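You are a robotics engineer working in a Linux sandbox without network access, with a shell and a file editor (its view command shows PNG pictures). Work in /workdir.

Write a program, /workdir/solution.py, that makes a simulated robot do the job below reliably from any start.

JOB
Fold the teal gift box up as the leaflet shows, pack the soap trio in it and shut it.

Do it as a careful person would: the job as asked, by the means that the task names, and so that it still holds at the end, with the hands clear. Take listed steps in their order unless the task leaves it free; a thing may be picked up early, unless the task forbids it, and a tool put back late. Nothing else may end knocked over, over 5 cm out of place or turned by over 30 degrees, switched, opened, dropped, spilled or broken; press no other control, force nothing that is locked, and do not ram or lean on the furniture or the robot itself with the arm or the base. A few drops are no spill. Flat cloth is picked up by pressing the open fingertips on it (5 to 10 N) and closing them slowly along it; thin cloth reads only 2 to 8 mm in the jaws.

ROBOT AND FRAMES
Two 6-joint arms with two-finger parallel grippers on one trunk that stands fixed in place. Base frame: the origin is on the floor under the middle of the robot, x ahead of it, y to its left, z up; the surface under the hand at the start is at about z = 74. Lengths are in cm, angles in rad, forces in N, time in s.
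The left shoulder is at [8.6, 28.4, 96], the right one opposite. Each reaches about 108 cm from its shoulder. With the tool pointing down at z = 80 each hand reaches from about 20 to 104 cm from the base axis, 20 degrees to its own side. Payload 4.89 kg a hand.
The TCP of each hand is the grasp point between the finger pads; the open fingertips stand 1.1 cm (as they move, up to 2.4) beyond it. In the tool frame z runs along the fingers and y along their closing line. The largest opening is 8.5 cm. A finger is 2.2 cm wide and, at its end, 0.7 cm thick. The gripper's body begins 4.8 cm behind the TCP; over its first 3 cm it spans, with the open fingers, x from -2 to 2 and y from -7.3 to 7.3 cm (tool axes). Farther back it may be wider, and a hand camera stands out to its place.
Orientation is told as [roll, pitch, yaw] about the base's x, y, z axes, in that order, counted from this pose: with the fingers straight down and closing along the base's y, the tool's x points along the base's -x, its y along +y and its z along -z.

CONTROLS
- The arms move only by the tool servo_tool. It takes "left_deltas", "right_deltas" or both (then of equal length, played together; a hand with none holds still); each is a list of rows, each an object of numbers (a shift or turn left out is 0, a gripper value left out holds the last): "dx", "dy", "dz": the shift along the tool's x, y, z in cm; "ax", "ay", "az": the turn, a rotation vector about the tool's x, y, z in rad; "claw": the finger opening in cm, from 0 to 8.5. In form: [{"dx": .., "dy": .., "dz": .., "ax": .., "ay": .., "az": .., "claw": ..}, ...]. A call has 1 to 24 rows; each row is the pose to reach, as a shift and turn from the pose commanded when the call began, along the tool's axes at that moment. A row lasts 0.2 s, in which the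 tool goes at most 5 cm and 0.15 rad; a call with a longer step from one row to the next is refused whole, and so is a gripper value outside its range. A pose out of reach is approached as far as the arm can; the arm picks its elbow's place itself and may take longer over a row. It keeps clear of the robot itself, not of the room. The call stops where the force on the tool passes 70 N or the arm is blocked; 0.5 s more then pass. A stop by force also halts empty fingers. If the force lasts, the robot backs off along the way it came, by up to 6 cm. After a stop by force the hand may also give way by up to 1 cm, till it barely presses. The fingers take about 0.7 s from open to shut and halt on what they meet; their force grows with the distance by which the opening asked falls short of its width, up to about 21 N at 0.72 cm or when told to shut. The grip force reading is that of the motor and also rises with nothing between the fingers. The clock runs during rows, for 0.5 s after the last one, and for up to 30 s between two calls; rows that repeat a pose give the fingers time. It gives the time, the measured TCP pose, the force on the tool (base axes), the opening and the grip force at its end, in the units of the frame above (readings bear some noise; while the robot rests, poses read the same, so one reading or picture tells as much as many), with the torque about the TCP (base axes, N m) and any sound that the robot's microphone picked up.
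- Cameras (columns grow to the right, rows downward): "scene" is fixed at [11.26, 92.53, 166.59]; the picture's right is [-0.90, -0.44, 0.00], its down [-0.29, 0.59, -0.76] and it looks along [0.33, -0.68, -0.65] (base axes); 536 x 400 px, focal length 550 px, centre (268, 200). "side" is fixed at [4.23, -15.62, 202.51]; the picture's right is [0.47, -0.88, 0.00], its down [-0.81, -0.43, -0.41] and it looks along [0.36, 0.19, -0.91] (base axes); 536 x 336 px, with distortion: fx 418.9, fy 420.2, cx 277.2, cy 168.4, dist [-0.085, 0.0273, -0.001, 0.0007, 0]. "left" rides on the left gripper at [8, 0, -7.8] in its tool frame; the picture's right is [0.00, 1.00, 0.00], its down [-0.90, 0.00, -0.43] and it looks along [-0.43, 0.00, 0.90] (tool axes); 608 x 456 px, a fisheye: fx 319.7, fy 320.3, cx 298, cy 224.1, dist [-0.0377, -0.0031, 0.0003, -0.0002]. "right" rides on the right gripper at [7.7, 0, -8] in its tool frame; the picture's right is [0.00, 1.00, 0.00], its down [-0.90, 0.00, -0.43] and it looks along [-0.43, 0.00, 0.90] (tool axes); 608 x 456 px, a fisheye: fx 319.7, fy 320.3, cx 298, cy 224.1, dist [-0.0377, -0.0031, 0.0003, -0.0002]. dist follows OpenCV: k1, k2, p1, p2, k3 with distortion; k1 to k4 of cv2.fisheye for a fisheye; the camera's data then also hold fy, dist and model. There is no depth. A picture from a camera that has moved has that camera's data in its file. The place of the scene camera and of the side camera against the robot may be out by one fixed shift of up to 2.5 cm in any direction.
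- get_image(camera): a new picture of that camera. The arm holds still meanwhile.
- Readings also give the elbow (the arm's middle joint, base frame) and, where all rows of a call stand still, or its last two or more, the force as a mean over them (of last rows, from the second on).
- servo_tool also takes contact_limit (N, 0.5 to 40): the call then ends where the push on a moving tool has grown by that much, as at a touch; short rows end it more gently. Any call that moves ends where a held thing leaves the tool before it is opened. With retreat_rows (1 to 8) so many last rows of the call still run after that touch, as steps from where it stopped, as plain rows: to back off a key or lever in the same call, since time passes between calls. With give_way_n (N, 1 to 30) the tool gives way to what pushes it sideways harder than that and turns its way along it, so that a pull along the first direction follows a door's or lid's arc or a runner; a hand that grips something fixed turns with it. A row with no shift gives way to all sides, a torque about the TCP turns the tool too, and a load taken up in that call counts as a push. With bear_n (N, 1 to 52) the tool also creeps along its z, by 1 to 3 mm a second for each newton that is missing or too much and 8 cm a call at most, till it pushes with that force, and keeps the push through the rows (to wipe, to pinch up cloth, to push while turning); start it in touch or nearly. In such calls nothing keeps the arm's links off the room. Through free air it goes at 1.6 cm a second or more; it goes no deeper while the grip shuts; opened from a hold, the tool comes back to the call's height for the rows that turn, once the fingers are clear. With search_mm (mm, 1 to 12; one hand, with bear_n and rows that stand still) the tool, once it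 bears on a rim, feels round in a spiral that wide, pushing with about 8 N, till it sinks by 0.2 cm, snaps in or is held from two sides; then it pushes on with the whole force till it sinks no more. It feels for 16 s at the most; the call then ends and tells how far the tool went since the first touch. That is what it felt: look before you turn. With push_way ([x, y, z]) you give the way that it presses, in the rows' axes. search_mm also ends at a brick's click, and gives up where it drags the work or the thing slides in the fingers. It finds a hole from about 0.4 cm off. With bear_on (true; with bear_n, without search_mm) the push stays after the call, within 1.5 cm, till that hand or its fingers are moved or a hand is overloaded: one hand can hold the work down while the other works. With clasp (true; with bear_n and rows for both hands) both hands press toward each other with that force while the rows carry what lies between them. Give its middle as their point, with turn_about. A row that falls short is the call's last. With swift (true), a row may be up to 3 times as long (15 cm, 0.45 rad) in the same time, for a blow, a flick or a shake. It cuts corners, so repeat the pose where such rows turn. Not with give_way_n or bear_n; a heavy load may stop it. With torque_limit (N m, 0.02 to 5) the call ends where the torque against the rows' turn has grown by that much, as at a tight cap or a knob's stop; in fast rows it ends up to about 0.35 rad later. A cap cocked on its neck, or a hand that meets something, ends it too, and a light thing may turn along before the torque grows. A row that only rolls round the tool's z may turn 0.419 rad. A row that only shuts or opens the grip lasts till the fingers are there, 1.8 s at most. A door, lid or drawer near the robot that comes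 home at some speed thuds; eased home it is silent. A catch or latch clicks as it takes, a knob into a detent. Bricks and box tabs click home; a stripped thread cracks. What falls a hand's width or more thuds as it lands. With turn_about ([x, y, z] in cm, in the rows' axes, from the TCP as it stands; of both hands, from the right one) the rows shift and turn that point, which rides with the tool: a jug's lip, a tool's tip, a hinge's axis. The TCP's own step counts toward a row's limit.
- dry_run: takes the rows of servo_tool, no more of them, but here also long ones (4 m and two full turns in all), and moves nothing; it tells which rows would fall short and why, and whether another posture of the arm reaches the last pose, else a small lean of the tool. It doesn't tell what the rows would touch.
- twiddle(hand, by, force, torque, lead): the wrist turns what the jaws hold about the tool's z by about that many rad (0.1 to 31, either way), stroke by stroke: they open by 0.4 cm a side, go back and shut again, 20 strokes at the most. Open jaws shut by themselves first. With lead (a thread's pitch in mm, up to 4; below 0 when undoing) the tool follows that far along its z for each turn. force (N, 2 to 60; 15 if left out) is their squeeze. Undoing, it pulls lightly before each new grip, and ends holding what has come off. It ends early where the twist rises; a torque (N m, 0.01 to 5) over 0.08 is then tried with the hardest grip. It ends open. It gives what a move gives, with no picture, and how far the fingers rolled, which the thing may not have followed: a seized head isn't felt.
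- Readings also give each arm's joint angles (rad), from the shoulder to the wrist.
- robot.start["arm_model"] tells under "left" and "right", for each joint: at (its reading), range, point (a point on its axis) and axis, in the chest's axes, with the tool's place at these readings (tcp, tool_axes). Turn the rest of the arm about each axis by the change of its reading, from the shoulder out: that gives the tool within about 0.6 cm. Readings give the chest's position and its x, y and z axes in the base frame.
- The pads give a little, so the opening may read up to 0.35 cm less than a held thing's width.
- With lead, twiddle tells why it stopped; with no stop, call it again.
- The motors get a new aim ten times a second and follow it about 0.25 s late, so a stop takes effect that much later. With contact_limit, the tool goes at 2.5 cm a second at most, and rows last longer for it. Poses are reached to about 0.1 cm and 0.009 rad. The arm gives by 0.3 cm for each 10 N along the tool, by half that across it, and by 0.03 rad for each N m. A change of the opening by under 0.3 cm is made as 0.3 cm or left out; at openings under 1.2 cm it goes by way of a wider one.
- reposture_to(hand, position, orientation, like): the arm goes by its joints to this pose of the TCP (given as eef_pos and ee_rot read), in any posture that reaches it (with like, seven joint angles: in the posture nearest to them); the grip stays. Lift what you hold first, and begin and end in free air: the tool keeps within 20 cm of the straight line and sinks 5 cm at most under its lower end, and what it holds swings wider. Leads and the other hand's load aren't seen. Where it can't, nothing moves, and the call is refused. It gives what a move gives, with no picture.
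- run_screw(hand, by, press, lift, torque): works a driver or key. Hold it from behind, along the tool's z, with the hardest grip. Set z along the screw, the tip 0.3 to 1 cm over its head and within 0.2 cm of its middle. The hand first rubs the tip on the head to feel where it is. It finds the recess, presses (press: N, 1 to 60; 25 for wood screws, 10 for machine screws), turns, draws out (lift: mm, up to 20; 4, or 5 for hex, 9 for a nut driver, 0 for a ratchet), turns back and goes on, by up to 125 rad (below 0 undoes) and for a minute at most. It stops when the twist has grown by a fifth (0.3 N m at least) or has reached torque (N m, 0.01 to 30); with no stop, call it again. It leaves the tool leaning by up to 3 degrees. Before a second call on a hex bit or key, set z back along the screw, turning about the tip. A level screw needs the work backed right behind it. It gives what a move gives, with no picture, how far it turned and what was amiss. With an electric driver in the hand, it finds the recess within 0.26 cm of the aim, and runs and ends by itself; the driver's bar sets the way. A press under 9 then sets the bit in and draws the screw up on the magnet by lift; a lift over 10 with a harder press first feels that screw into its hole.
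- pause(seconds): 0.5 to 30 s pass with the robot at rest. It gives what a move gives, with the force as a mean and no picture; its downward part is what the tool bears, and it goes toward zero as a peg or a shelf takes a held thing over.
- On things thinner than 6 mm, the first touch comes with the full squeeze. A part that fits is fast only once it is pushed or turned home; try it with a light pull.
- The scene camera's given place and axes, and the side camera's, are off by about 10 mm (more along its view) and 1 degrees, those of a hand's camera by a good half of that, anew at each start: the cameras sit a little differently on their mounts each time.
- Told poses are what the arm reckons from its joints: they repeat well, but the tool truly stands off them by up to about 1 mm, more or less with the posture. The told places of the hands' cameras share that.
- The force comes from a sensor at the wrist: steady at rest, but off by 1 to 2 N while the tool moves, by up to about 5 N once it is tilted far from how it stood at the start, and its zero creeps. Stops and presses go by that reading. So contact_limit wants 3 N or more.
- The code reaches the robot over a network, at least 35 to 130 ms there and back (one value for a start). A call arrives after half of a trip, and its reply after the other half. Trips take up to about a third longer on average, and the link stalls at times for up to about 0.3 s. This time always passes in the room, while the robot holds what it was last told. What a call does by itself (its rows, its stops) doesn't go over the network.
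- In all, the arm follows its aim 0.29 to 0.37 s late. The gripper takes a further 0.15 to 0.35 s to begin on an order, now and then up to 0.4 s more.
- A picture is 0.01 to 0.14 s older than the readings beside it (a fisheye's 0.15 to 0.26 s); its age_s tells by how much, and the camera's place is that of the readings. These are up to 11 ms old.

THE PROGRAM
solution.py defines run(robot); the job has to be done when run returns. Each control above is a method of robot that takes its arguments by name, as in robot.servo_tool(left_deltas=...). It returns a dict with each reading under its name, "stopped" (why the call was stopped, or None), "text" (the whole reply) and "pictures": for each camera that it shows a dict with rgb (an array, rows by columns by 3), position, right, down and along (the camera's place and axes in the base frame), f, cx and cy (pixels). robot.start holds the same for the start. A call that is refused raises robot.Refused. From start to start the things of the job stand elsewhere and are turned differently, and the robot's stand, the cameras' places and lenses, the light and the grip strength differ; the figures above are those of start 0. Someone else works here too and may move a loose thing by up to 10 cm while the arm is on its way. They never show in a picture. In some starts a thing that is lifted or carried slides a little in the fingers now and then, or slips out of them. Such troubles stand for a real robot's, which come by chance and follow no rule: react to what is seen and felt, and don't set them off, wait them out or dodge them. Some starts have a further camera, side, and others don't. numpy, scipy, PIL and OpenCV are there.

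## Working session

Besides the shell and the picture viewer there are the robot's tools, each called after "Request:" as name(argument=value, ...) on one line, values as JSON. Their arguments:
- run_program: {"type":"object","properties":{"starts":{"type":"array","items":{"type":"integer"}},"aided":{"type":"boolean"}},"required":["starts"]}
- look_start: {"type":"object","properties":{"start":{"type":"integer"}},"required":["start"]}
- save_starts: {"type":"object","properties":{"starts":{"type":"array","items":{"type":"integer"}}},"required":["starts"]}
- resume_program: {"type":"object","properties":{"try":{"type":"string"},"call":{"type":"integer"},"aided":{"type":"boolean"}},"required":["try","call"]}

Start 0 reads:
clock: 0.0
left_eef_pos: [61.71, 38.88, 107.75]
left_ee_rot: [0.0, 0.0, 0.0]
left_contact_force: [0.0, 0.0, 0.0]
left_moment: [0.0, 0.0, 0.0]
left_width: 8.53
left_grip_force: 0.1
left_joint angles: [-0.187, 0.129, 0.0, 1.6, 1.73, 1.571, -0.187]
left_elbow: [11.5, 42.31, 138.09]
right_eef_pos: [51.31, -22.47, 105.85]
right_ee_rot: [0.002, 0.0, 0.0]
right_contact_force: [0.0, 0.0, 0.0]
right_moment: [0.0, 0.0, 0.0]
right_width: 8.53
right_grip_force: 0.1
right_joint angles: [0.133, -0.017, 0.0, 1.805, 1.787, 1.569, 0.133]
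right_elbow: [5.1, -41.39, 138.49]
chest position: [-0.01, -0.01, 96.01]
chest axes: [[1.0, -0.0004, 0.0], [0.0004, 1.0, 0.0], [0.0, 0.0, 1.0]]
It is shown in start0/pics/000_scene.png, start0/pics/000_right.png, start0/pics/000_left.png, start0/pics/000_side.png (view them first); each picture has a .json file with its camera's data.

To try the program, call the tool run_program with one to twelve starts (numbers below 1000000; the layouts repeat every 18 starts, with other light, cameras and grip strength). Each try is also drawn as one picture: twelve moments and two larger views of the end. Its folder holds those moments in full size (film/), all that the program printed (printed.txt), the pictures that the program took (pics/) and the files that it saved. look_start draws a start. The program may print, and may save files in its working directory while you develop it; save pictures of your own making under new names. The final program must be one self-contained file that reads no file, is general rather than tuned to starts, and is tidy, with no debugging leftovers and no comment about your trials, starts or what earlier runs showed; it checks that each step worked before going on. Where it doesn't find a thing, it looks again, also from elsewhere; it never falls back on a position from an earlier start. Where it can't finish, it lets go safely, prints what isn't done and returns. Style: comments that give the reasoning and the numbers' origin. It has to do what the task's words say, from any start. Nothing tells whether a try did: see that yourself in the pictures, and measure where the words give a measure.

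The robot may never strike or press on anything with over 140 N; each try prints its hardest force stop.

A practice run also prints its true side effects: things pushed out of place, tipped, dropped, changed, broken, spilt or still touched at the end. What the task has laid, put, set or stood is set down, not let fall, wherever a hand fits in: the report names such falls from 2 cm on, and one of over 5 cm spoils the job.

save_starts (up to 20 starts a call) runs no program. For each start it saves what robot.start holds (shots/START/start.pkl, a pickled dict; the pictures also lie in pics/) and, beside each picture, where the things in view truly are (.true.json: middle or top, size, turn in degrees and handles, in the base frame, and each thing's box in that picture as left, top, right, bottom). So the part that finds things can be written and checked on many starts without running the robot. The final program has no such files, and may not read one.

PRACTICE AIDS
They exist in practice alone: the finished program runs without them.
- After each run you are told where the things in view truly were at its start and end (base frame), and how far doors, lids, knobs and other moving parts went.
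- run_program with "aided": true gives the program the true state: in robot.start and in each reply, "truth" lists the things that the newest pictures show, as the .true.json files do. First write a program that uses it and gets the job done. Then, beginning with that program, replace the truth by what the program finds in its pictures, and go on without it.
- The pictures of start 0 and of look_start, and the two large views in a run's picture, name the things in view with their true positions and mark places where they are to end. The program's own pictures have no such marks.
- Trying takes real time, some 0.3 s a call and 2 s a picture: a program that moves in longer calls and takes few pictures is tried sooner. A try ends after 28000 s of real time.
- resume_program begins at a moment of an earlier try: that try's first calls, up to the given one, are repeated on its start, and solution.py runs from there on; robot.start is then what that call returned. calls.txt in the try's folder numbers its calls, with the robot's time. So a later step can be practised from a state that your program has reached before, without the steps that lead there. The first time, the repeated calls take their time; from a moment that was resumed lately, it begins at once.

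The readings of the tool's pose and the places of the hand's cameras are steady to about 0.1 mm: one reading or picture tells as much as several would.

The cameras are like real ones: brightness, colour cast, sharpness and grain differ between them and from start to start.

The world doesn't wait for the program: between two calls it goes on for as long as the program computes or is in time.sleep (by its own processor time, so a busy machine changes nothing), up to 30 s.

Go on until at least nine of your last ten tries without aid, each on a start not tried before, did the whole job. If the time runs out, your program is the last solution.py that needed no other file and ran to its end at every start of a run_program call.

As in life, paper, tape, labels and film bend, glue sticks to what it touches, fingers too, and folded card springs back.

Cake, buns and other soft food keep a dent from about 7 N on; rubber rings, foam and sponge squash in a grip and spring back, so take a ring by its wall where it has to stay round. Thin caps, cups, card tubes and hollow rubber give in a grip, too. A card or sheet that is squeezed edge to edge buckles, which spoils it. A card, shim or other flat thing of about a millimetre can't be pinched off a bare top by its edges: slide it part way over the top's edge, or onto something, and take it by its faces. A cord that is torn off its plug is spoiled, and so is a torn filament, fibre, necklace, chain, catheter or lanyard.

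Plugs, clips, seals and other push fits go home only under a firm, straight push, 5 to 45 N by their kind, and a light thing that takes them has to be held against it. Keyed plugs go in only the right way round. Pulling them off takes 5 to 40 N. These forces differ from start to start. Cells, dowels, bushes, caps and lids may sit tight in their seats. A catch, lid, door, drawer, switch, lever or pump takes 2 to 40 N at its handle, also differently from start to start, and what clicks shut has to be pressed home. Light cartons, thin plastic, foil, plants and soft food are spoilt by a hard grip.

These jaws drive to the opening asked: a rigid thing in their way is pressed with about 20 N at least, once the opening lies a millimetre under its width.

```bash
cd /workdir; ls -laR . | head -50; cat start0/pics/*.json; nproc; free -g; python3 -c "import cv2, scipy, numpy; print(cv2.__version__, scipy.__version__, numpy.__version__)"
```

```text
.:
total 16
drwxr-xr-x  4 agent agent 4096 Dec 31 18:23 .
drwxr-xr-x 22 root  root  4096 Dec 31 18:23 ..
drwxr-xr-x  2 agent agent 4096 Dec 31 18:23 pics
drwxr-xr-x  3 agent agent 4096 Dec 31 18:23 start0

./pics:
total 8
drwxr-xr-x 2 agent agent 4096 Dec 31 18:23 .
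drwxr-xr-x 4 agent agent 4096 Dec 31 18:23 ..

./start0:
total 12
drwxr-xr-x 3 agent agent 4096 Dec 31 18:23 .
drwxr-xr-x 4 agent agent 4096 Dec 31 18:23 ..
drwxr-xr-x 2 agent agent 4096 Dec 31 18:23 pics

./start0/pics:
total 1468
drwxr-xr-x 2 agent agent   4096 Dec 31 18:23 .
drwxr-xr-x 3 agent agent   4096 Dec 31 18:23 ..
-rw-r--r-- 1 agent agent    271 Jan  1  1970 000_left.json
-rw-r--r-- 1 agent agent 405414 Jan  1  1970 000_left.png
-rw-r--r-- 1 agent agent    273 Jan  1  1970 000_right.json
-rw-r--r-- 1 agent agent 428644 Jan  1  1970 000_right.png
-rw-r--r-- 1 agent agent    195 Jan  1  1970 000_scene.json
-rw-r--r-- 1 agent agent 330083 Jan  1  1970 000_scene.png
-rw-r--r-- 1 agent agent    273 Jan  1  1970 000_side.json
-rw-r--r-- 1 agent agent 307931 Jan  1  1970 000_side.png
{"position": [53.78, 38.92, 115.59], "right": [0.0019, 1.0, -0.0003], "down": [0.9024, -0.0016, 0.431], "along": [0.431, -0.0011, -0.9024], "f": 319.7, "cx": 298.0, "cy": 224.1, "fy": 320.3, "dist": [-0.0377, -0.0031, 0.0003, -0.0002], "model": "fisheye", "age_s": 0.232}{"position": [43.74, -22.46, 113.84], "right": [0.0018, 1.0, 0.0006], "down": [0.9027, -0.0019, 0.4303], "along": [0.4303, -0.0002, -0.9027], "f": 319.7, "cx": 298.0, "cy": 224.1, "fy": 320.3, "dist": [-0.0377, -0.0031, 0.0003, -0.0002], "model": "fisheye", "age_s": 0.204}{"position": [11.26, 92.53, 166.59], "right": [-0.8987, -0.4387, 0.0], "down": [-0.2867, 0.5874, -0.7568], "along": [0.332, -0.6801, -0.6536], "f": 549.5, "cx": 268.0, "cy": 200.0, "age_s": 0.09}{"position": [4.23, -15.62, 202.51], "right": [0.4725, -0.8814, 0.0], "down": [-0.8055, -0.4318, -0.4059], "along": [0.3578, 0.1918, -0.9139], "f": 418.9, "cx": 277.2, "cy": 168.4, "fy": 420.2, "dist": [-0.085, 0.0273, -0.001, 0.0007, 0], "model": "radial", "age_s":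 0.084}2
               total        used        free      shared  buff/cache   available
Mem:               3           0           3           0           0           3
Swap:              0           0           0
4.12.0 1.16.1 2.3.5
```

View /workdir/start0/pics/000_scene.png

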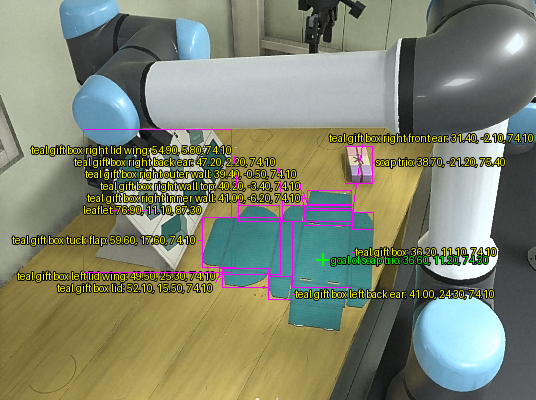

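View /workdir/start0/pics/000_right.png

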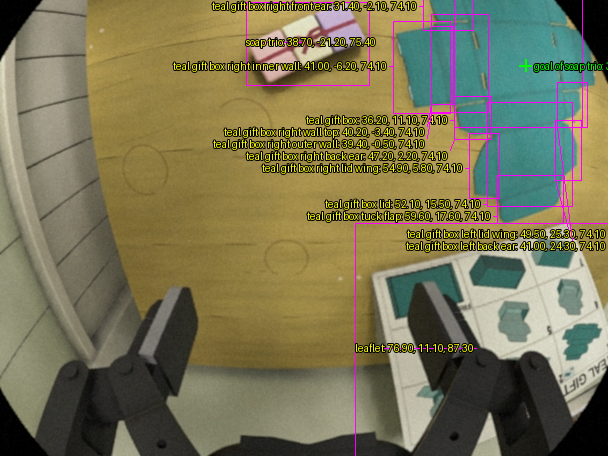

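View /workdir/start0/pics/000_left.png

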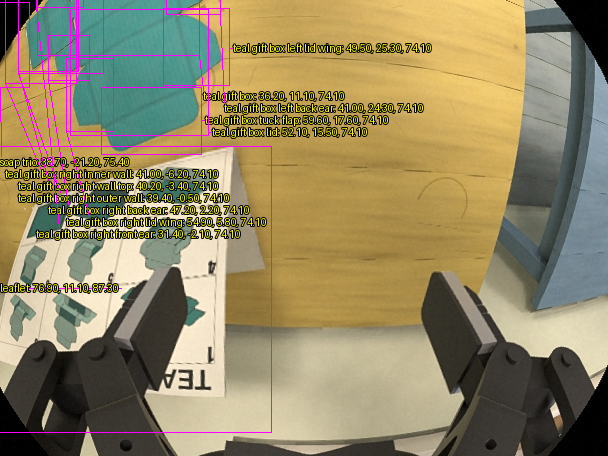

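View /workdir/start0/pics/000_side.png

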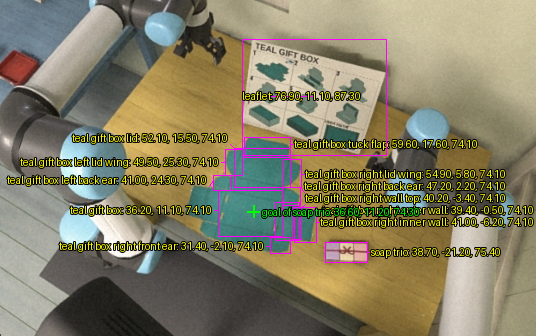

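Request:
save_starts(starts=[0,1,2,3,4,5,6,7,8,9,10,11,12,13,14,15,16,17])

```text
shots/0: start.pkl, pics/000_scene.true.json, pics/000_right.true.json, pics/000_left.true.json, pics/000_side.true.json
shots/1: start.pkl, pics/000_scene.true.json, pics/000_right.true.json, pics/000_left.true.json, pics/000_side.true.json
shots/2: start.pkl, pics/000_scene.true.json, pics/000_right.true.json, pics/000_left.true.json, pics/000_side.true.json
shots/3: start.pkl, pics/000_scene.true.json, pics/000_right.true.json, pics/000_left.true.json, pics/000_side.true.json
shots/4: start.pkl, pics/000_scene.true.json, pics/000_right.true.json, pics/000_left.true.json, pics/000_side.true.json
shots/5: start.pkl, pics/000_scene.true.json, pics/000_right.true.json, pics/000_left.true.json, pics/000_side.true.json
shots/6: start.pkl, pics/000_scene.true.json, pics/000_right.true.json, pics/000_left.true.json, pics/000_side.true.json
shots/7: start.pkl, pics/000_scene.true.json, pics/000_right.true.json, pics/000_left.true.json, pics/000_side.true.json
shots/8: start.pkl, pics/000_scene.true.json, pics/000_right.true.json, pics/000_left.true.json, pics/000_side.true.json
shots/9: start.pkl, pics/000_scene.true.json, pics/000_right.true.json, pics/000_left.true.json, pics/000_side.true.json
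shots/10: start.pkl, pics/000_scene.true.json, pics/000_right.true.json, pics/000_left.true.json, pics/000_side.true.json
shots/11: start.pkl, pics/000_scene.true.json, pics/000_right.true.json, pics/000_left.true.json, pics/000_side.true.json
shots/12: start.pkl, pics/000_scene.true.json, pics/000_right.true.json, pics/000_left.true.json, pics/000_side.true.json
shots/13: start.pkl, pics/000_scene.true.json, pics/000_right.true.json, pics/000_left.true.json, pics/000_side.true.json
shots/14: start.pkl, pics/000_scene.true.json, pics/000_right.true.json, pics/000_left.true.json, pics/000_side.true.json
shots/15: start.pkl, pics/000_scene.true.json, pics/000_right.true.json, pics/000_left.true.json, pics/000_side.true.json
shots/16: start.pkl, pics/000_scene.true.json, pics/000_right.true.json, pics/000_left.true.json, pics/000_side.true.json
shots/17: start.pkl, pics/000_scene.true.json, pics/000_right.true.json, pics/000_left.true.json, pics/000_side.true.json
```

```bash
cd /workdir; ls -R shots/0; cat shots/0/pics/000_side.true.json; python3 -c "
import pickle
s=pickle.load(open('shots/0/start.pkl','rb'))
for k,v in s.items():
    if k=='pictures':
        for c,p in v.items(): print(c,{a:(b if a!='rgb' else b.shape) for a,b in p.items()})
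    else: print(k,v)
"
```

```text
shots/0:
pics
start.pkl

shots/0/pics:
000_left.json
000_left.png
000_left.true.json
000_right.json
000_right.png
000_right.true.json
000_scene.json
000_scene.png
000_scene.true.json
000_side.json
000_side.png
000_side.true.json
{"time_s": 0.0, "things": [{"name": "teal gift box", "centre": [36.2, 11.1, 74.1], "size": [18.6, 11.3, 0.3], "yaw": -74.0, "tilt": 0, "foot_top_z": [74.0, 74.3], "box": [218, 190, 282, 236]}, {"name": "soap trio", "centre": [38.7, -21.2, 75.4], "size": [12.6, 5.4, 2.8], "yaw": 115.0, "tilt": 0, "foot_top_z": [74.0, 76.8], "box": [325, 242, 367, 262]}, {"name": "teal gift box inside", "top": [36.6, 11.2, 74.3], "size": [14.2, 8.6], "yaw": -74.0}, {"name": "teal gift box right inner wall", "centre": [41.0, -6.2, 74.1], "handles": [[41.5, -7.9, 74.1]], "moves": "turns", "axis": [-0.96, -0.27, 0.0], "pivot": [40.3, -3.7, 74.1], "now": 0.0, "shut_open": [90.0, 0.0], "box": [294, 207, 316, 242]}, {"name": "teal gift box left lid wing", "centre": [49.5, 25.3, 74.1], "handles": [[50.2, 27.2, 74.1]], "moves": "turns", "axis": [0.96, 0.27, 0.0], "pivot": [49.7, 23.3, 74.1], "now": 0.0, "shut_open": [90.0, 0.0], "box": [225, 149, 242, 175]}, {"name": "teal gift box right wall top", "centre": [40.2, -3.4, 74.1], "moves": "turns", "axis": [-0.96, -0.27, 0.0], "pivot": [40.1, -3.0, 74.1], "now": 0.0, "shut_open": [90.0, 0.0], "box": [292, 207, 301, 239]}, {"name": "teal gift box tuck flap", "centre": [59.6, 17.6, 74.1], "handles": [[61.0, 18.0, 74.1]], "moves": "turns", "axis": [0.27, -0.96, 0.0], "pivot": [57.3, 16.9, 74.1], "now": -0.0, "shut_open": [90.0, 0.0], "box": [244, 137, 290, 157]}, {"name": "teal gift box right outer wall", "centre": [39.4, -0.5, 74.1], "moves": "turns", "axis": [-0.96, -0.27, 0.0], "pivot": [38.7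, 2.1, 74.1], "now": -0.0, "shut_open": [90.0, 0.0], "box": [275, 202, 299, 240]}, {"name": "teal gift box right back ear", "centre": [47.2, 2.2, 74.1], "handles": [[47.3, 0.2, 74.1]], "moves": "turns", "axis": [-0.96, -0.27, 0.0], "pivot": [46.7, 4.7, 74.1], "now": 0.0, "shut_open": [90.0, 0.0], "box": [282, 187, 300, 205]}, {"name": "leaflet", "centre": [76.9, 11.1, 87.3], "size": [42.0, 19.3, 26.5], "yaw": -79.0, "tilt": 0, "foot_top_z": [74.0, 100.5], "box": [242, 39, 386, 155]}, {"name": "teal gift box left back ear", "centre": [41.0, 24.3, 74.1], "handles": [[40.1, 26.1, 74.1]], "moves": "turns", "axis": [0.96, 0.27, 0.0], "pivot": [41.9, 22.0, 74.1], "now": 0.0, "shut_open": [90.0, 0.0], "box": [213, 175, 231, 190]}, {"name": "teal gift box lid", "centre": [52.1, 15.5, 74.1], "moves": "turns", "axis": [0.27, -0.96, 0.0], "pivot": [46.8, 14.0, 74.1], "now": -0.0, "shut_open": [90.0, 0.0], "box": [234, 148, 290, 187]}, {"name": "teal gift box right lid wing", "centre": [54.9, 5.8, 74.1], "handles": [[56.5, 4.5, 74.1]], "moves": "turns", "axis": [-0.96, -0.27, 0.0], "pivot": [54.1, 7.5, 74.1], "now": 0.0, "shut_open": [90.0, 0.0], "box": [283, 159, 301, 187]}, {"name": "teal gift box right front ear", "centre": [31.4, -2.1, 74.1], "handles": [[32.3, -3.9, 74.1]], "moves": "turns", "axis": [-0.96, -0.27, 0.0], "pivot": [30.6, 0.2, 74.1], "now": -0.0, "shut_open": [90.0, 0.0], "box": [270, 237, 290, 253]}]}stopped None
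text clock: 0.0
left_eef_pos: [61.71, 38.88, 107.75]
left_ee_rot: [0.0, 0.0, 0.0]
left_contact_force: [0.0, 0.0, 0.0]
left_moment: [0.0, 0.0, 0.0]
left_width: 8.53
left_grip_force: 0.1
left_joint angles: [-0.187, 0.129, 0.0, 1.6, 1.73, 1.571, -0.187]
left_elbow: [11.5, 42.31, 138.09]
right_eef_pos: [51.31, -22.47, 105.85]
right_ee_rot: [0.002, 0.0, 0.0]
right_contact_force: [0.0, 0.0, 0.0]
right_moment: [0.0, 0.0, 0.0]
right_width: 8.53
right_grip_force: 0.1
right_joint angles: [0.133, -0.017, 0.0, 1.805, 1.787, 1.569, 0.133]
right_elbow: [5.1, -41.39, 138.49]
chest position: [-0.01, -0.01, 96.01]
chest axes: [[1.0, -0.0004, 0.0], [0.0004, 1.0, 0.0], [0.0, 0.0, 1.0]]
clock 0.0
left_eef_pos [61.71, 38.88, 107.75]
left_ee_rot [0.0, 0.0, 0.0]
left_contact_force [0.0, 0.0, 0.0]
left_moment [0.0, 0.0, 0.0]
left_width 8.53
left_grip_force 0.1
left_joint angles [-0.187, 0.129, 0.0, 1.6, 1.73, 1.571, -0.187]
left_elbow [11.5, 42.31, 138.09]
right_eef_pos [51.31, -22.47, 105.85]
right_ee_rot [0.002, 0.0, 0.0]
right_contact_force [0.0, 0.0, 0.0]
right_moment [0.0, 0.0, 0.0]
right_width 8.53
right_grip_force 0.1
right_joint angles [0.133, -0.017, 0.0, 1.805, 1.787, 1.569, 0.133]
right_elbow [5.1, -41.39, 138.49]
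chest position [-0.01, -0.01, 96.01]
chest axes [[1.0, -0.0004, 0.0], [0.0004, 1.0, 0.0], [0.0, 0.0, 1.0]]
scene {'position': array([ 11.26,  92.53, 166.59]), 'right': array([-0.8987, -0.4387,  0.    ]), 'down': array([-0.2867,  0.5874, -0.7568]), 'along': array([ 0.332 , -0.6801, -0.6536]), 'f': 549.5, 'cx': 268.0, 'cy': 200.0, 'age_s': 0.09, 'rgb': (400, 536, 3)}
right {'position': array([ 43.74, -22.46, 113.84]), 'right': array([1.8e-03, 1.0e+00, 6.0e-04]), 'down': array([ 0.9027, -0.0019,  0.4303]), 'along': array([ 4.303e-01, -2.000e-04, -9.027e-01]), 'f': 319.7, 'cx': 298.0, 'cy': 224.1, 'fy': 320.3, 'dist': array([-0.0377, -0.0031,  0.0003, -0.0002]), 'model': 'fisheye', 'age_s': 0.204, 'rgb': (456, 608, 3)}
left {'position': array([ 53.78,  38.92, 115.59]), 'right': array([ 1.9e-03,  1.0e+00, -3.0e-04]), 'down': array([ 0.9024, -0.0016,  0.431 ]), 'along': array([ 0.431 , -0.0011, -0.9024]), 'f': 319.7, 'cx': 298.0, 'cy': 224.1, 'fy': 320.3, 'dist': array([-0.0377, -0.0031,  0.0003, -0.0002]), 'model': 'fisheye', 'age_s': 0.232, 'rgb': (456, 608, 3)}
side {'position': array([  4.23, -15.62, 202.51]), 'right': array([ 0.4725, -0.8814,  0.    ]), 'down': array([-0.8055, -0.4318, -0.4059]), 'along': array([ 0.3578,  0.1918, -0.9139]), 'f': 418.9, 'cx': 277.2, 'cy': 168.4, 'fy': 420.2, 'dist': array([-0.085 ,  0.0273, -0.001 ,  0.0007,  0.    ]), 'model': 'radial', 'age_s': 0.084, 'rgb': (336, 536, 3)}
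arm_model {'left': {'at': [-0.18692, 0.12863, 0.0, 1.60099, 1.72962, 1.57062, -0.18727], 'range': [[-2.96706, 2.96706], [-1.65806, 1.95477], [0.0, 0.0], [0.03491, 2.86234], [-1.15192, 4.76475], [-2.96706, 2.96706], [-3.05433, 3.05433]], 'point': [[6.0, 42.0, 0.0], [8.56, 28.44, 0.0], [8.56, 28.44, 0.0], [11.49, 42.33, 42.15], [49.52, 49.52, 35.95], [51.88, 37.04, 35.95], [61.71, 38.9, 25.95]], 'axis': [[0.0, 0.0, -1.0], [-0.1858, 0.9826, 0.0], [0.0, 0.0, 0.0], [-0.1858, 0.9826, 0.0], [0.1858, -0.9826, 0.0], [0.9826, 0.1858, 0.0], [0.0, 0.0001, 1.0]], 'slides': [False, False, False, False, False, False, False], 'tcp': [61.71, 38.89, 11.74], 'tool_axes': [[-1.0, 0.0004, 0.0], [0.0004, 1.0, -0.0001], [0.0, -0.0001, -1.0]]}, 'right': {'at': [0.13195, -0.0178, 0.0, 1.80537, 1.78722, 1.56975, 0.1323], 'range': [[-2.96706, 2.96706], [-1.65806, 1.95477], [0.0, 0.0], [0.03491, 2.86234], [-1.15192, 4.76475], [-2.96706, 2.96706], [-3.05433, 3.05433]], 'point': [[6.0, -42.0, 0.0], [4.18, -28.32, 0.0], [4.18, -28.32, 0.0], [5.16, -41.41, 42.49], [43.11, -36.37, 34.06], [41.43, -23.78, 34.06], [51.34, -22.45, 24.06]], 'axis': [[0.0, 0.0, 1.0], [-0.1316, 0.9913, 0.0], [0.0, 0.0, 0.0], [-0.1316, 0.9913, 0.0], [0.1316, -0.9913, 0.0], [-0.9913, -0.1316, 0.0004], [-0.0005, 0.001, -1.0]], 'slides': [False, False, False, False, False, False, False], 'tcp': [51.33, -22.44, 9.85], 'tool_axes': [[-1.0, 0.0003, 0.0005], [0.0003, 1.0, 0.001], [-0.0005, 0.001, -1.0]]}}
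```

```bash
cd /workdir; mkdir -p v; cat > mont.py <<'E'
import cv2, numpy as np, sys
def mont(files,out,cols,scale=1.0):
    ims=[cv2.imread(f) if isinstance(f,str) else f for f in files]
    ims=[cv2.resize(i,None,fx=scale,fy=scale,interpolation=cv2.INTER_AREA if scale<1 else cv2.INTER_CUBIC) for i in ims]
    h=max(i.shape[0] for i in ims); w=max(i.shape[1] for i in ims)
    rows=(len(ims)+cols-1)//cols
    M=np.zeros((rows*h,cols*w,3),np.uint8)
    for k,i in enumerate(ims):
        r,c=divmod(k,cols); M[r*h:r*h+i.shape[0],c*w:c*w+i.shape[1]]=i
    cv2.imwrite(out,M)
if __name__=='__main__':
    mont(sys.argv[4:],sys.argv[1],int(sys.argv[2]),float(sys.argv[3]))
E
python3 mont.py v/a.png 3 1 $(for i in 0 1 2 3 4 5 6 7 8; do echo shots/$i/pics/000_side.png; done)
python3 mont.py v/b.png 3 1 $(for i in 9 10 11 12 13 14 15 16 17; do echo shots/$i/pics/000_side.png; done)
python3 - <<'E'
import json,glob,pickle
for i in range(18):
    T={}
    for f in glob.glob(f'shots/{i}/pics/*.true.json'):
        for t in json.load(open(f))['things']: T[t['name']]=t
    s=pickle.load(open(f'shots/{i}/start.pkl','rb'))
    print(i,s['left_eef_pos'],s['right_eef_pos'],s['chest position'],len(T))
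    for n,t in T.items():
        if 'moves' not in t: print('    ',n,t.get('centre',t.get('top')),t['size'],t['yaw'],t.get('foot_top_z'))
E
```

```text
0 [61.71, 38.88, 107.75] [51.31, -22.47, 105.85] [-0.01, -0.01, 96.01] 14
     teal gift box [36.2, 11.1, 74.1] [18.6, 11.3, 0.3] -74.0 [74.0, 74.3]
     soap trio [38.7, -21.2, 75.4] [12.6, 5.4, 2.8] 115.0 [74.0, 76.8]
     teal gift box inside [36.6, 11.2, 74.3] [14.2, 8.6] -74.0 None
     leaflet [76.9, 11.1, 87.3] [42.0, 19.3, 26.5] -79.0 [74.0, 100.5]
1 [54.6, 52.55, 102.59] [56.0, -0.64, 104.98] [-0.02, 0.02, 95.99] 16
     teal gift box [39.3, 22.1, 74.1] [18.6, 11.3, 0.3] -88.0 [74.0, 74.3]
     soap trio [49.3, -8.7, 75.4] [12.6, 5.4, 2.8] -147.0 [74.0, 76.8]
     teal gift box inside [39.7, 22.1, 74.3] [14.2, 8.6] -88.0 None
     leaflet [81.5, 4.7, 87.3] [42.0, 19.3, 26.5] -91.0 [74.0, 100.5]
2 [53.53, 36.29, 105.38] [64.08, -11.19, 98.41] [-0.0, 0.0, 96.02] 16
     teal gift box [31.6, 16.9, 74.1] [18.6, 11.3, 0.3] -99.0 [74.0, 74.3]
     soap trio [42.2, -14.7, 75.4] [12.6, 5.4, 2.8] 129.0 [74.0, 76.8]
     teal gift box inside [32.0, 16.9, 74.3] [14.2, 8.6] -99.0 None
     leaflet [78.1, 14.4, 87.3] [42.0, 19.3, 26.5] -90.0 [74.0, 100.5]
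3 [70.81, 32.29, 98.33] [69.61, -21.24, 101.27] [-0.0, 0.0, 96.0] 13
     teal gift box [34.5, 9.0, 74.1] [18.6, 11.3, 0.3] -108.0 [74.0, 74.3]
     soap trio [44.5, -20.2, 75.4] [12.6, 5.4, 2.8] -88.0 [74.0, 76.8]
     teal gift box inside [34.9, 8.9, 74.3] [14.2, 8.6] -108.0 None
     leaflet [74.5, 20.4, 87.3] [42.0, 19.3, 26.5] -86.0 [74.0, 100.5]
4 [61.4, 27.53, 104.48] [54.78, -11.84, 106.88] [0.01, -0.01, 95.99] 16
     teal gift box [37.4, 13.7, 74.1] [18.6, 11.3, 0.3] -102.0 [74.0, 74.3]
     soap trio [40.7, -26.1, 75.4] [12.6, 5.4, 2.8] 121.0 [74.0, 76.8]
     teal gift box inside [37.8, 13.6, 74.3] [14.2, 8.6] -102.0 None
     leaflet [86.0, 3.6, 87.3] [42.0, 19.3, 26.5] -92.0 [74.0, 100.5]
5 [60.44, 37.96, 107.39] [55.85, -4.5, 103.31] [0.03, -0.01, 96.01] 16
     teal gift box [33.2, 17.2, 74.1] [18.6, 11.3, 0.3] -87.0 [74.0, 74.3]
     soap trio [31.6, -17.4, 75.4] [12.6, 5.4, 2.8] -171.0 [74.0, 76.8]
     teal gift box inside [33.6, 17.2, 74.3] [14.2, 8.6] -87.0 None
     leaflet [76.7, 8.9, 87.3] [42.0, 19.3, 26.5] -91.0 [74.0, 100.5]
6 [67.49, 38.63, 103.9] [53.81, -15.45, 107.72] [-0.01, -0.01, 96.01] 13
     teal gift box [77.3, 11.4, 74.1] [18.6, 11.3, 0.3] -69.0 [74.0, 74.3]
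     soap trio [81.0, -21.4, 75.4] [12.6, 5.4, 2.8] -41.0 [74.0, 76.8]
     teal gift box inside [77.6, 11.5, 74.3] [14.2, 8.6] -69.0 None
7 [47.99, 41.83, 107.81] [55.86, -4.71, 101.72] [0.01, -0.02, 95.98] 16
     teal gift box [42.8, 21.1, 74.1] [18.6, 11.3, 0.3] -15.0 [74.0, 74.3]
     soap trio [34.3, -10.8, 75.4] [12.6, 5.4, 2.8] -141.0 [74.0, 76.8]
     teal gift box inside [42.9, 21.5, 74.3] [14.2, 8.6] -15.0 None
     leaflet [74.7, 9.3, 87.3] [42.0, 19.3, 26.5] -87.0 [74.0, 100.5]
8 [56.08, 34.72, 105.11] [61.83, -23.54, 102.55] [0.01, -0.0, 96.0] 16
     teal gift box [67.3, 10.7, 74.1] [18.6, 11.3, 0.3] -133.0 [74.0, 74.3]
     soap trio [62.0, -16.8, 75.4] [12.6, 5.4, 2.8] -141.0 [74.0, 76.8]
     teal gift box inside [67.6, 10.4, 74.3] [14.2, 8.6] -133.0 None
9 [59.18, 48.53, 97.5] [55.91, -3.8, 107.88] [0.01, -0.01, 95.99] 16
     teal gift box [36.3, 21.9, 74.1] [18.6, 11.3, 0.3] -64.0 [74.0, 74.3]
     soap trio [41.3, -13.3, 75.4] [12.6, 5.4, 2.8] -110.0 [74.0, 76.8]
     teal gift box inside [36.7, 22.1, 74.3] [14.2, 8.6] -64.0 None
     leaflet [75.9, 16.0, 87.3] [42.0, 19.3, 26.5] -97.0 [74.0, 100.5]
10 [49.85, 33.54, 105.62] [55.81, -4.91, 106.21] [-0.01, 0.03, 95.98] 16
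     teal gift box [37.4, 15.5, 74.1] [18.6, 11.3, 0.3] -50.0 [74.0, 74.3]
     soap trio [28.7, -15.0, 75.4] [12.6, 5.4, 2.8] -106.0 [74.0, 76.8]
     teal gift box inside [37.8, 15.7, 74.3] [14.2, 8.6] -50.0 None
     leaflet [76.7, 13.0, 87.3] [42.0, 19.3, 26.5] -92.0 [74.0, 100.5]
11 [50.12, 34.6, 107.04] [61.5, -11.09, 105.77] [-0.01, 0.01, 96.01] 15
     teal gift box [31.5, 12.4, 74.1] [18.6, 11.3, 0.3] -97.0 [74.0, 74.3]
     soap trio [41.8, -17.0, 75.4] [12.6, 5.4, 2.8] 92.0 [74.0, 76.8]
     teal gift box inside [31.9, 12.3, 74.3] [14.2, 8.6] -97.0 None
     leaflet [72.3, 18.8, 87.3] [42.0, 19.3, 26.5] -79.0 [74.0, 100.5]
12 [57.5, 34.07, 105.24] [57.35, -23.91, 104.46] [-0.01, 0.0, 96.0] 16
     teal gift box [39.0, 10.3, 74.1] [18.6, 11.3, 0.3] -74.0 [74.0, 74.3]
     soap trio [53.6, -15.5, 75.4] [12.6, 5.4, 2.8] -149.0 [74.0, 76.8]
     teal gift box inside [39.4, 10.4, 74.3] [14.2, 8.6] -74.0 None
     leaflet [85.1, 19.0, 87.3] [42.0, 19.3, 26.5] -83.0 [74.0, 100.5]
13 [48.52, 42.29, 100.22] [55.62, -6.52, 107.04] [0.02, -0.0, 96.0] 16
     teal gift box [38.1, 16.4, 74.1] [18.6, 11.3, 0.3] -96.0 [74.0, 74.3]
     soap trio [63.5, -7.1, 75.4] [12.6, 5.4, 2.8] -12.0 [74.0, 76.8]
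     teal gift box inside [38.5, 16.4, 74.3] [14.2, 8.6] -96.0 None
14 [46.92, 38.62, 105.41] [55.74, -5.53, 105.83] [-0.0, -0.01, 96.01] 16
     teal gift box [42.5, 16.5, 74.1] [18.6, 11.3, 0.3] -122.0 [74.0, 74.3]
     soap trio [54.9, -9.7, 75.4] [12.6, 5.4, 2.8] -3.0 [74.0, 76.8]
     teal gift box inside [42.8, 16.2, 74.3] [14.2, 8.6] -122.0 None
     leaflet [79.9, 13.9, 87.3] [42.0, 19.3, 26.5] -90.0 [74.0, 100.5]
15 [64.1, 41.26, 98.06] [54.36, -13.48, 105.79] [-0.0, -0.0, 95.99] 16
     teal gift box [49.0, 21.1, 74.1] [18.6, 11.3, 0.3] -41.0 [74.0, 74.3]
     soap trio [56.2, -27.8, 75.4] [12.6, 5.4, 2.8] -109.0 [74.0, 76.8]
     teal gift box inside [49.2, 21.4, 74.3] [14.2, 8.6] -41.0 None
     leaflet [86.7, 16.2, 87.3] [42.0, 19.3, 26.5] -91.0 [74.0, 100.5]
16 [62.86, 32.63, 101.83] [58.13, -14.87, 99.04] [-0.0, -0.0, 96.02] 16
     teal gift box [44.3, 18.9, 74.1] [18.6, 11.3, 0.3] -124.0 [74.0, 74.3]
     soap trio [56.5, -22.8, 75.4] [12.6, 5.4, 2.8] -163.0 [74.0, 76.8]
     teal gift box inside [44.6, 18.7, 74.3] [14.2, 8.6] -124.0 None
     leaflet [81.4, 3.4, 87.3] [42.0, 19.3, 26.5] -89.0 [74.0, 100.5]
17 [63.63, 36.2, 104.32] [53.13, -17.98, 98.28] [-0.0, -0.0, 95.98] 16
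     teal gift box [37.8, 12.1, 74.1] [18.6, 11.3, 0.3] -124.0 [74.0, 74.3]
     soap trio [46.7, -15.9, 75.4] [12.6, 5.4, 2.8] -94.0 [74.0, 76.8]
     teal gift box inside [38.1, 11.9, 74.3] [14.2, 8.6] -124.0 None
```

View /workdir/v/a.png

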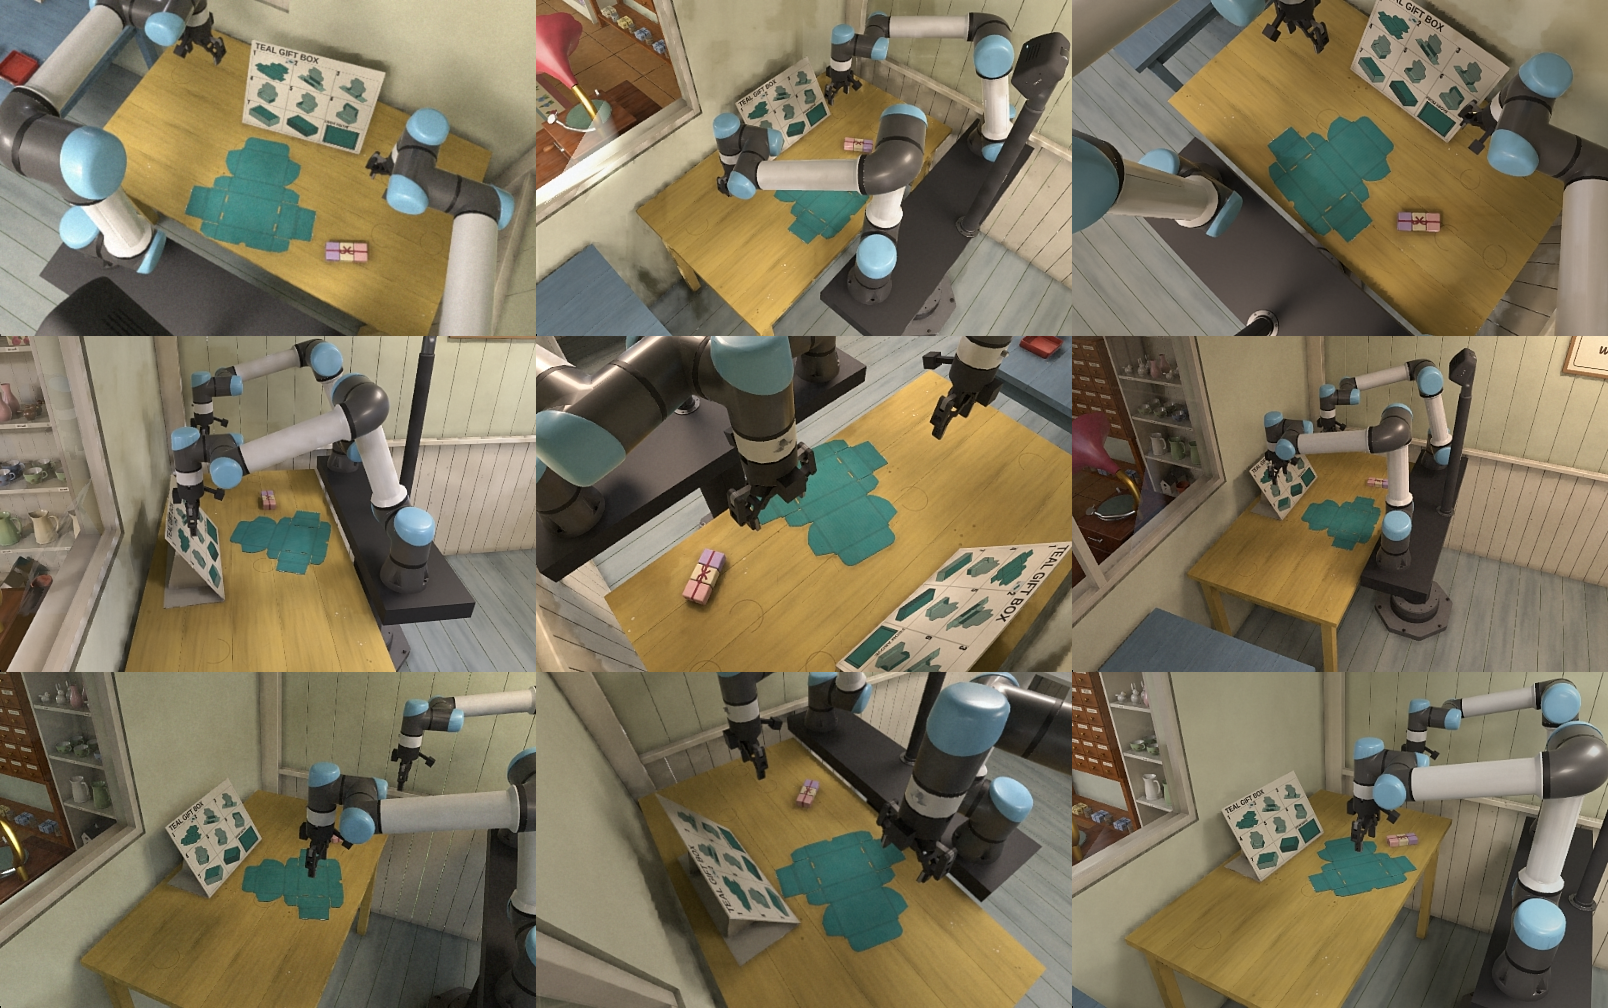

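View /workdir/v/b.png

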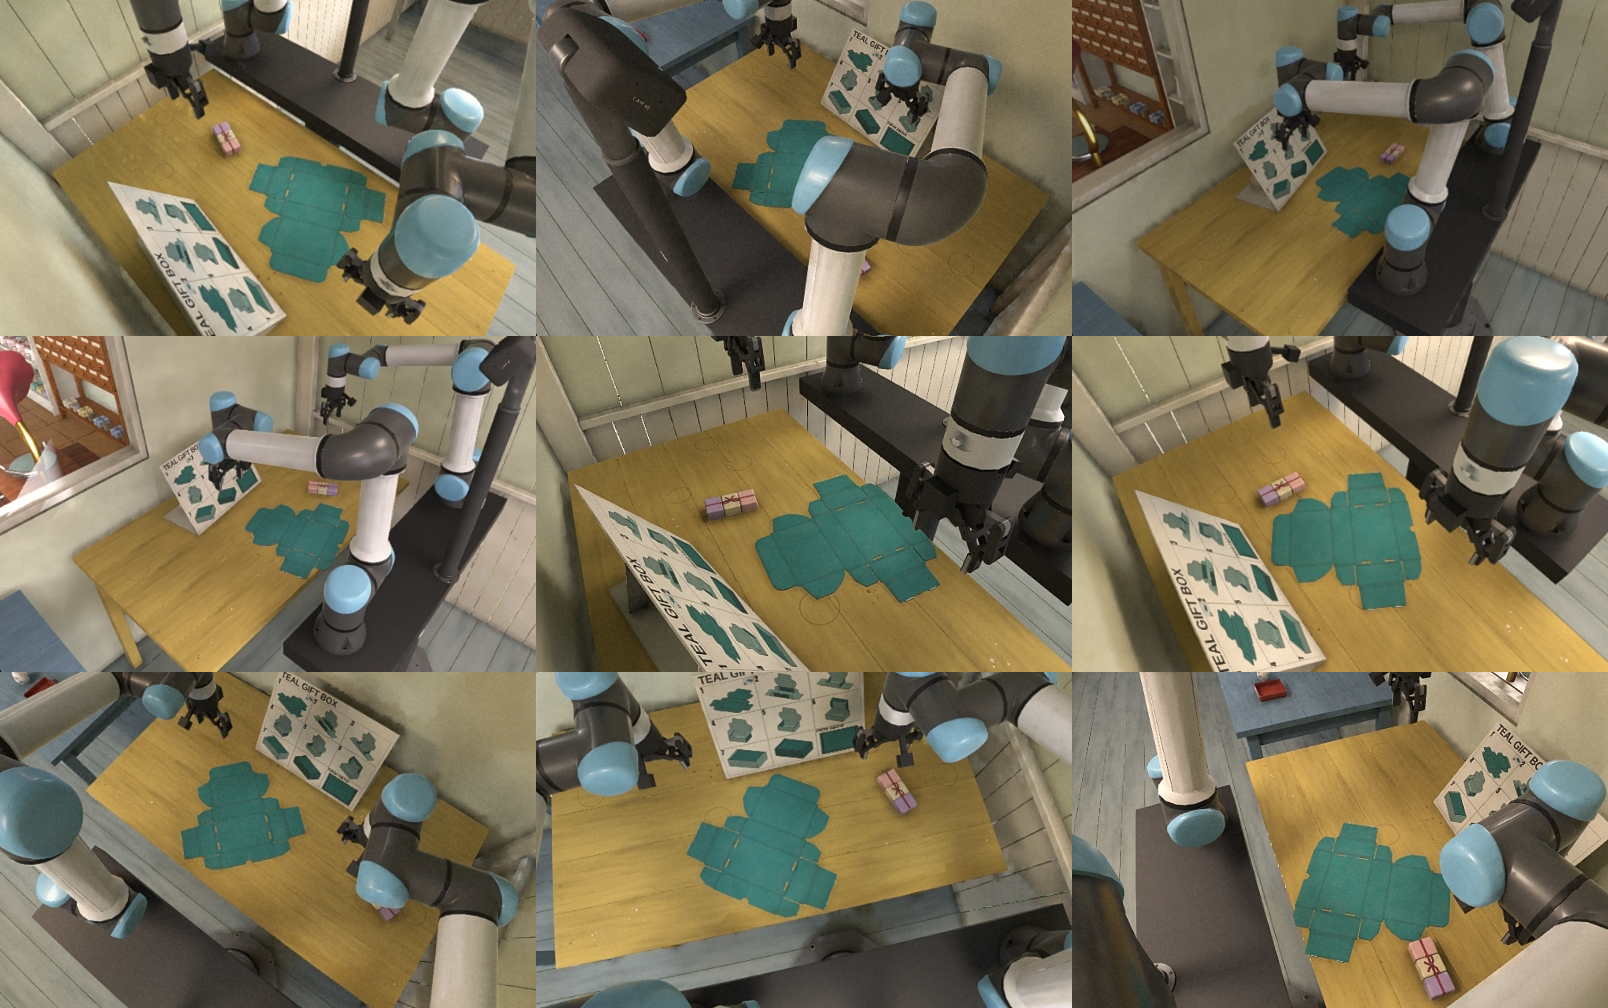

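```bash
cd /workdir; python3 - <<'E'
import json,glob,pickle,numpy as np
from collections import defaultdict
acc=defaultdict(list)
for i in range(18):
    T={}
    for f in glob.glob(f'shots/{i}/pics/*.true.json'):
        for t in json.load(open(f))['things']: T[t['name']]=t
    c=np.array(T['teal gift box inside']['top']); 
    # direction from lid pivot
    tf=T.get('teal gift box tuck flap')
    if tf is None: continue
    v=np.array(tf['pivot'])-c; v[2]=0; v/=np.linalg.norm(v)
    u=np.array([v[1],-v[0],0])
    R=np.array([u,v,[0,0,1]])
    o=np.array([c[0],c[1],74])
    for n,t in T.items():
        if not n.startswith('teal'): continue
        for k in ('centre','pivot','top'):
            if k in t: acc[n,k].append(R@(np.array(t[k])-o))
        if 'handles' in t: acc[n,'h'].append(R@(np.array(t['handles'][0])-o))
        if 'axis' in t: acc[n,'axis'].append(R@np.array(t['axis']))
        if 'shut_open' in t: acc[n,'so'].append(t['shut_open']+[t['now']])
for k in sorted(acc): print(k,len(acc[k]),np.mean(acc[k],0).round(2),np.std(acc[k],0).round(2))
E
cat > solution.py <<'E'
import numpy as np
from scipy.spatial.transform import Rotation as Ro
R0=np.diag([-1.,1,-1])
def rot(rpy): return Ro.from_euler('xyz',rpy).as_matrix()@R0
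def run(robot):
    s=robot.start
    st={'r':s}
    def move(h,p,R,claw=None):
        r=st['r']
        p0=np.array(r[h+'_eef_pos']);Ra=rot(r[h+'_ee_rot'])
        d=Ra.T@(np.array(p)-p0); w=Ro.from_matrix(Ra.T@R).as_rotvec()
        n=int(max(np.linalg.norm(d)/4,np.linalg.norm(w)/0.13))+1
        rows=[dict(zip(['dx','dy','dz','ax','ay','az'],map(float,np.r_[d,w]*(k+1)/n))) for k in range(n)]
        if claw is not None:
            for x in rows: x['claw']=claw
        st['r']=robot.servo_tool(**{h+'_deltas':rows}); print(st['r']['text'])
    move('right',[50,-30,106],rot([0,0,0]))
    move('left',[52,8,112],rot([0,0,0]))
    robot.get_image(camera='left')
    move('left',[48,11,100],rot([0,0,0]))
    robot.get_image(camera='left')
    move('left',[38,11,100],rot([0,0.43,0]))
    robot.get_image(camera='left')
    move('left',[55,8,100],rot([0,-0.4,0]))
    robot.get_image(camera='left')
    move('left',[60,19,100],rot([0,-0.4,0]),0)
    robot.get_image(camera='left')
    move('left',[60,7,100],rot([0,-0.4,0]))
    robot.get_image(camera='left')
    move('left',[62,-4,100],rot([0,-0.4,0]))
    robot.get_image(camera='left')
E
```

```text
('teal gift box', 'centre') 16 [-0.01 -0.4   0.1 ] [0.04 0.02 0.  ]
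('teal gift box back wall', 'axis') 13 [1. 0. 0.] [0. 0. 0.]
('teal gift box back wall', 'centre') 13 [-0.    7.94  0.1 ] [0.03 0.04 0.  ]
('teal gift box back wall', 'pivot') 13 [-0.01  5.25  0.1 ] [0.04 0.04 0.  ]
('teal gift box back wall', 'so') 13 [90.  0.  0.] [0. 0. 0.]
('teal gift box front wall', 'axis') 4 [-1.  0.  0.] [0. 0. 0.]
('teal gift box front wall', 'centre') 4 [-0.03 -8.66  0.1 ] [0.03 0.03 0.  ]
('teal gift box front wall', 'pivot') 4 [-0.   -6.03  0.1 ] [0.03 0.05 0.  ]
('teal gift box front wall', 'so') 4 [90.  0.  0.] [0. 0. 0.]
('teal gift box inside', 'top') 16 [0.  0.  0.3] [0. 0. 0.]
('teal gift box left back ear', 'axis') 15 [-0.  1.  0.] [0. 0. 0.]
('teal gift box left back ear', 'centre') 15 [-11.48   7.76   0.1 ] [0.04 0.04 0.  ]
('teal gift box left back ear', 'h') 15 [-13.43   7.37   0.1 ] [0.03 0.04 0.  ]
('teal gift box left back ear', 'pivot') 15 [-8.99  7.99  0.1 ] [0.03 0.04 0.  ]
('teal gift box left back ear', 'so') 15 [90.  0.  0.] [0. 0. 0.]
('teal gift box left front ear', 'axis') 6 [0. 1. 0.] [0. 0. 0.]
('teal gift box left front ear', 'centre') 6 [-11.49  -8.57   0.1 ] [0.06 0.04 0.  ]
('teal gift box left front ear', 'h') 6 [-13.46  -8.16   0.1 ] [0.06 0.04 0.  ]
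('teal gift box left front ear', 'pivot') 6 [-9.   -8.73  0.1 ] [0.06 0.04 0.  ]
('teal gift box left front ear', 'so') 6 [90.  0.  0.] [0. 0. 0.]
('teal gift box left inner wall', 'axis') 12 [-0.  1.  0.] [0. 0. 0.]
('teal gift box left inner wall', 'centre') 12 [-17.93  -0.39   0.1 ] [0.05 0.05 0.  ]
('teal gift box left inner wall', 'h') 12 [-19.75  -0.37   0.1 ] [0.06 0.04 0.  ]
('teal gift box left inner wall', 'pivot') 12 [-15.31  -0.38   0.1 ] [0.04 0.04 0.  ]
('teal gift box left inner wall', 'so') 12 [90.  0.  0.] [0. 0. 0.]
('teal gift box left lid wing', 'axis') 15 [-0.  1.  0.] [0. 0. 0.]
('teal gift box left lid wing', 'centre') 15 [-10.13  16.17   0.1 ] [0.03 0.04 0.  ]
('teal gift box left lid wing', 'h') 15 [-11.8   17.39   0.1 ] [0.03 0.04 0.  ]
('teal gift box left lid wing', 'pivot') 15 [-8.2 15.9  0.1] [0.03 0.04 0.  ]
('teal gift box left lid wing', 'so') 15 [90.  0.  0.] [0. 0. 0.]
('teal gift box left outer wall', 'axis') 13 [-0.  1.  0.] [0. 0. 0.]
('teal gift box left outer wall', 'centre') 13 [-11.99  -0.38   0.1 ] [0.04 0.04 0.  ]
('teal gift box left outer wall', 'pivot') 13 [-9.33 -0.4   0.1 ] [0.05 0.05 0.  ]
('teal gift box left outer wall', 'so') 13 [90.  0.  0.] [0. 0. 0.]
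('teal gift box left wall top', 'axis') 12 [0. 1. 0.] [0. 0. 0.]
('teal gift box left wall top', 'centre') 12 [-14.98  -0.39   0.1 ] [0.05 0.04 0.  ]
('teal gift box left wall top', 'pivot') 12 [-14.63  -0.38   0.1 ] [0.04 0.04 0.  ]
('teal gift box left wall top', 'so') 12 [90.  0.  0.] [0. 0. 0.]
('teal gift box lid', 'axis') 16 [1. 0. 0.] [0. 0. 0.]
('teal gift box lid', 'centre') 16 [ 0.   16.05  0.1 ] [0.04 0.04 0.  ]
('teal gift box lid', 'pivot') 16 [-0.   10.55  0.1 ] [0.03 0.04 0.  ]
('teal gift box lid', 'so') 16 [90.  0.  0.] [0. 0. 0.]
('teal gift box right back ear', 'axis') 16 [ 0. -1.  0.] [0. 0. 0.]
('teal gift box right back ear', 'centre') 16 [11.47  7.78  0.1 ] [0.04 0.04 0.  ]
('teal gift box right back ear', 'h') 16 [13.43  7.39  0.1 ] [0.03 0.04 0.  ]
('teal gift box right back ear', 'pivot') 16 [8.98 7.98 0.1 ] [0.04 0.05 0.  ]
('teal gift box right back ear', 'so') 16 [90.  0.  0.] [0. 0. 0.]
('teal gift box right front ear', 'axis') 6 [ 0. -1.  0.] [0. 0. 0.]
('teal gift box right front ear', 'centre') 6 [11.47 -8.56  0.1 ] [0.04 0.05 0.  ]
('teal gift box right front ear', 'h') 6 [13.43 -8.17  0.1 ] [0.03 0.05 0.  ]
('teal gift box right front ear', 'pivot') 6 [ 8.99 -8.76  0.1 ] [0.05 0.05 0.  ]
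('teal gift box right front ear', 'so') 6 [90.  0.  0.] [0. 0. 0.]
('teal gift box right inner wall', 'axis') 11 [ 0. -1.  0.] [0. 0. 0.]
('teal gift box right inner wall', 'centre') 11 [17.92 -0.38  0.1 ] [0.03 0.06 0.  ]
('teal gift box right inner wall', 'h') 11 [19.73 -0.39  0.1 ] [0.03 0.07 0.  ]
('teal gift box right inner wall', 'pivot') 11 [15.31 -0.39  0.1 ] [0.04 0.06 0.  ]
('teal gift box right inner wall', 'so') 11 [90.  0.  0.] [0. 0. 0.]
('teal gift box right lid wing', 'axis') 15 [ 0. -1.  0.] [0. 0. 0.]
('teal gift box right lid wing', 'centre') 15 [10.11 16.17  0.1 ] [0.04 0.04 0.  ]
('teal gift box right lid wing', 'h') 15 [11.79 17.4   0.1 ] [0.04 0.06 0.  ]
('teal gift box right lid wing', 'pivot') 15 [ 8.18 15.88  0.1 ] [0.03 0.04 0.  ]
('teal gift box right lid wing', 'so') 15 [90.  0.  0.] [0. 0. 0.]
('teal gift box right outer wall', 'axis') 9 [ 0. -1.  0.] [0. 0. 0.]
('teal gift box right outer wall', 'centre') 9 [11.99 -0.37  0.1 ] [0.03 0.04 0.  ]
('teal gift box right outer wall', 'pivot') 9 [ 9.31 -0.4   0.1 ] [0.06 0.03 0.  ]
('teal gift box right outer wall', 'so') 9 [90.  0.  0.] [0. 0. 0.]
('teal gift box right wall top', 'axis') 10 [ 0. -1.  0.] [0. 0. 0.]
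('teal gift box right wall top', 'centre') 10 [14.99 -0.4   0.1 ] [0.04 0.04 0.  ]
('teal gift box right wall top', 'pivot') 10 [14.61 -0.39  0.1 ] [0.02 0.05 0.  ]
('teal gift box right wall top', 'so') 10 [90.  0.  0.] [0. 0. 0.]
('teal gift box tuck flap', 'axis') 16 [1. 0. 0.] [0. 0. 0.]
('teal gift box tuck flap', 'centre') 16 [-0.   23.83  0.1 ] [0.04 0.04 0.  ]
('teal gift box tuck flap', 'h') 16 [-1.000e-02  2.533e+01  1.000e-01] [0.05 0.04 0.  ]
('teal gift box tuck flap', 'pivot') 16 [-0.   21.52  0.1 ] [0.   0.04 0.  ]
('teal gift box tuck flap', 'so') 16 [90.  0.  0.] [0. 0. 0.]
```

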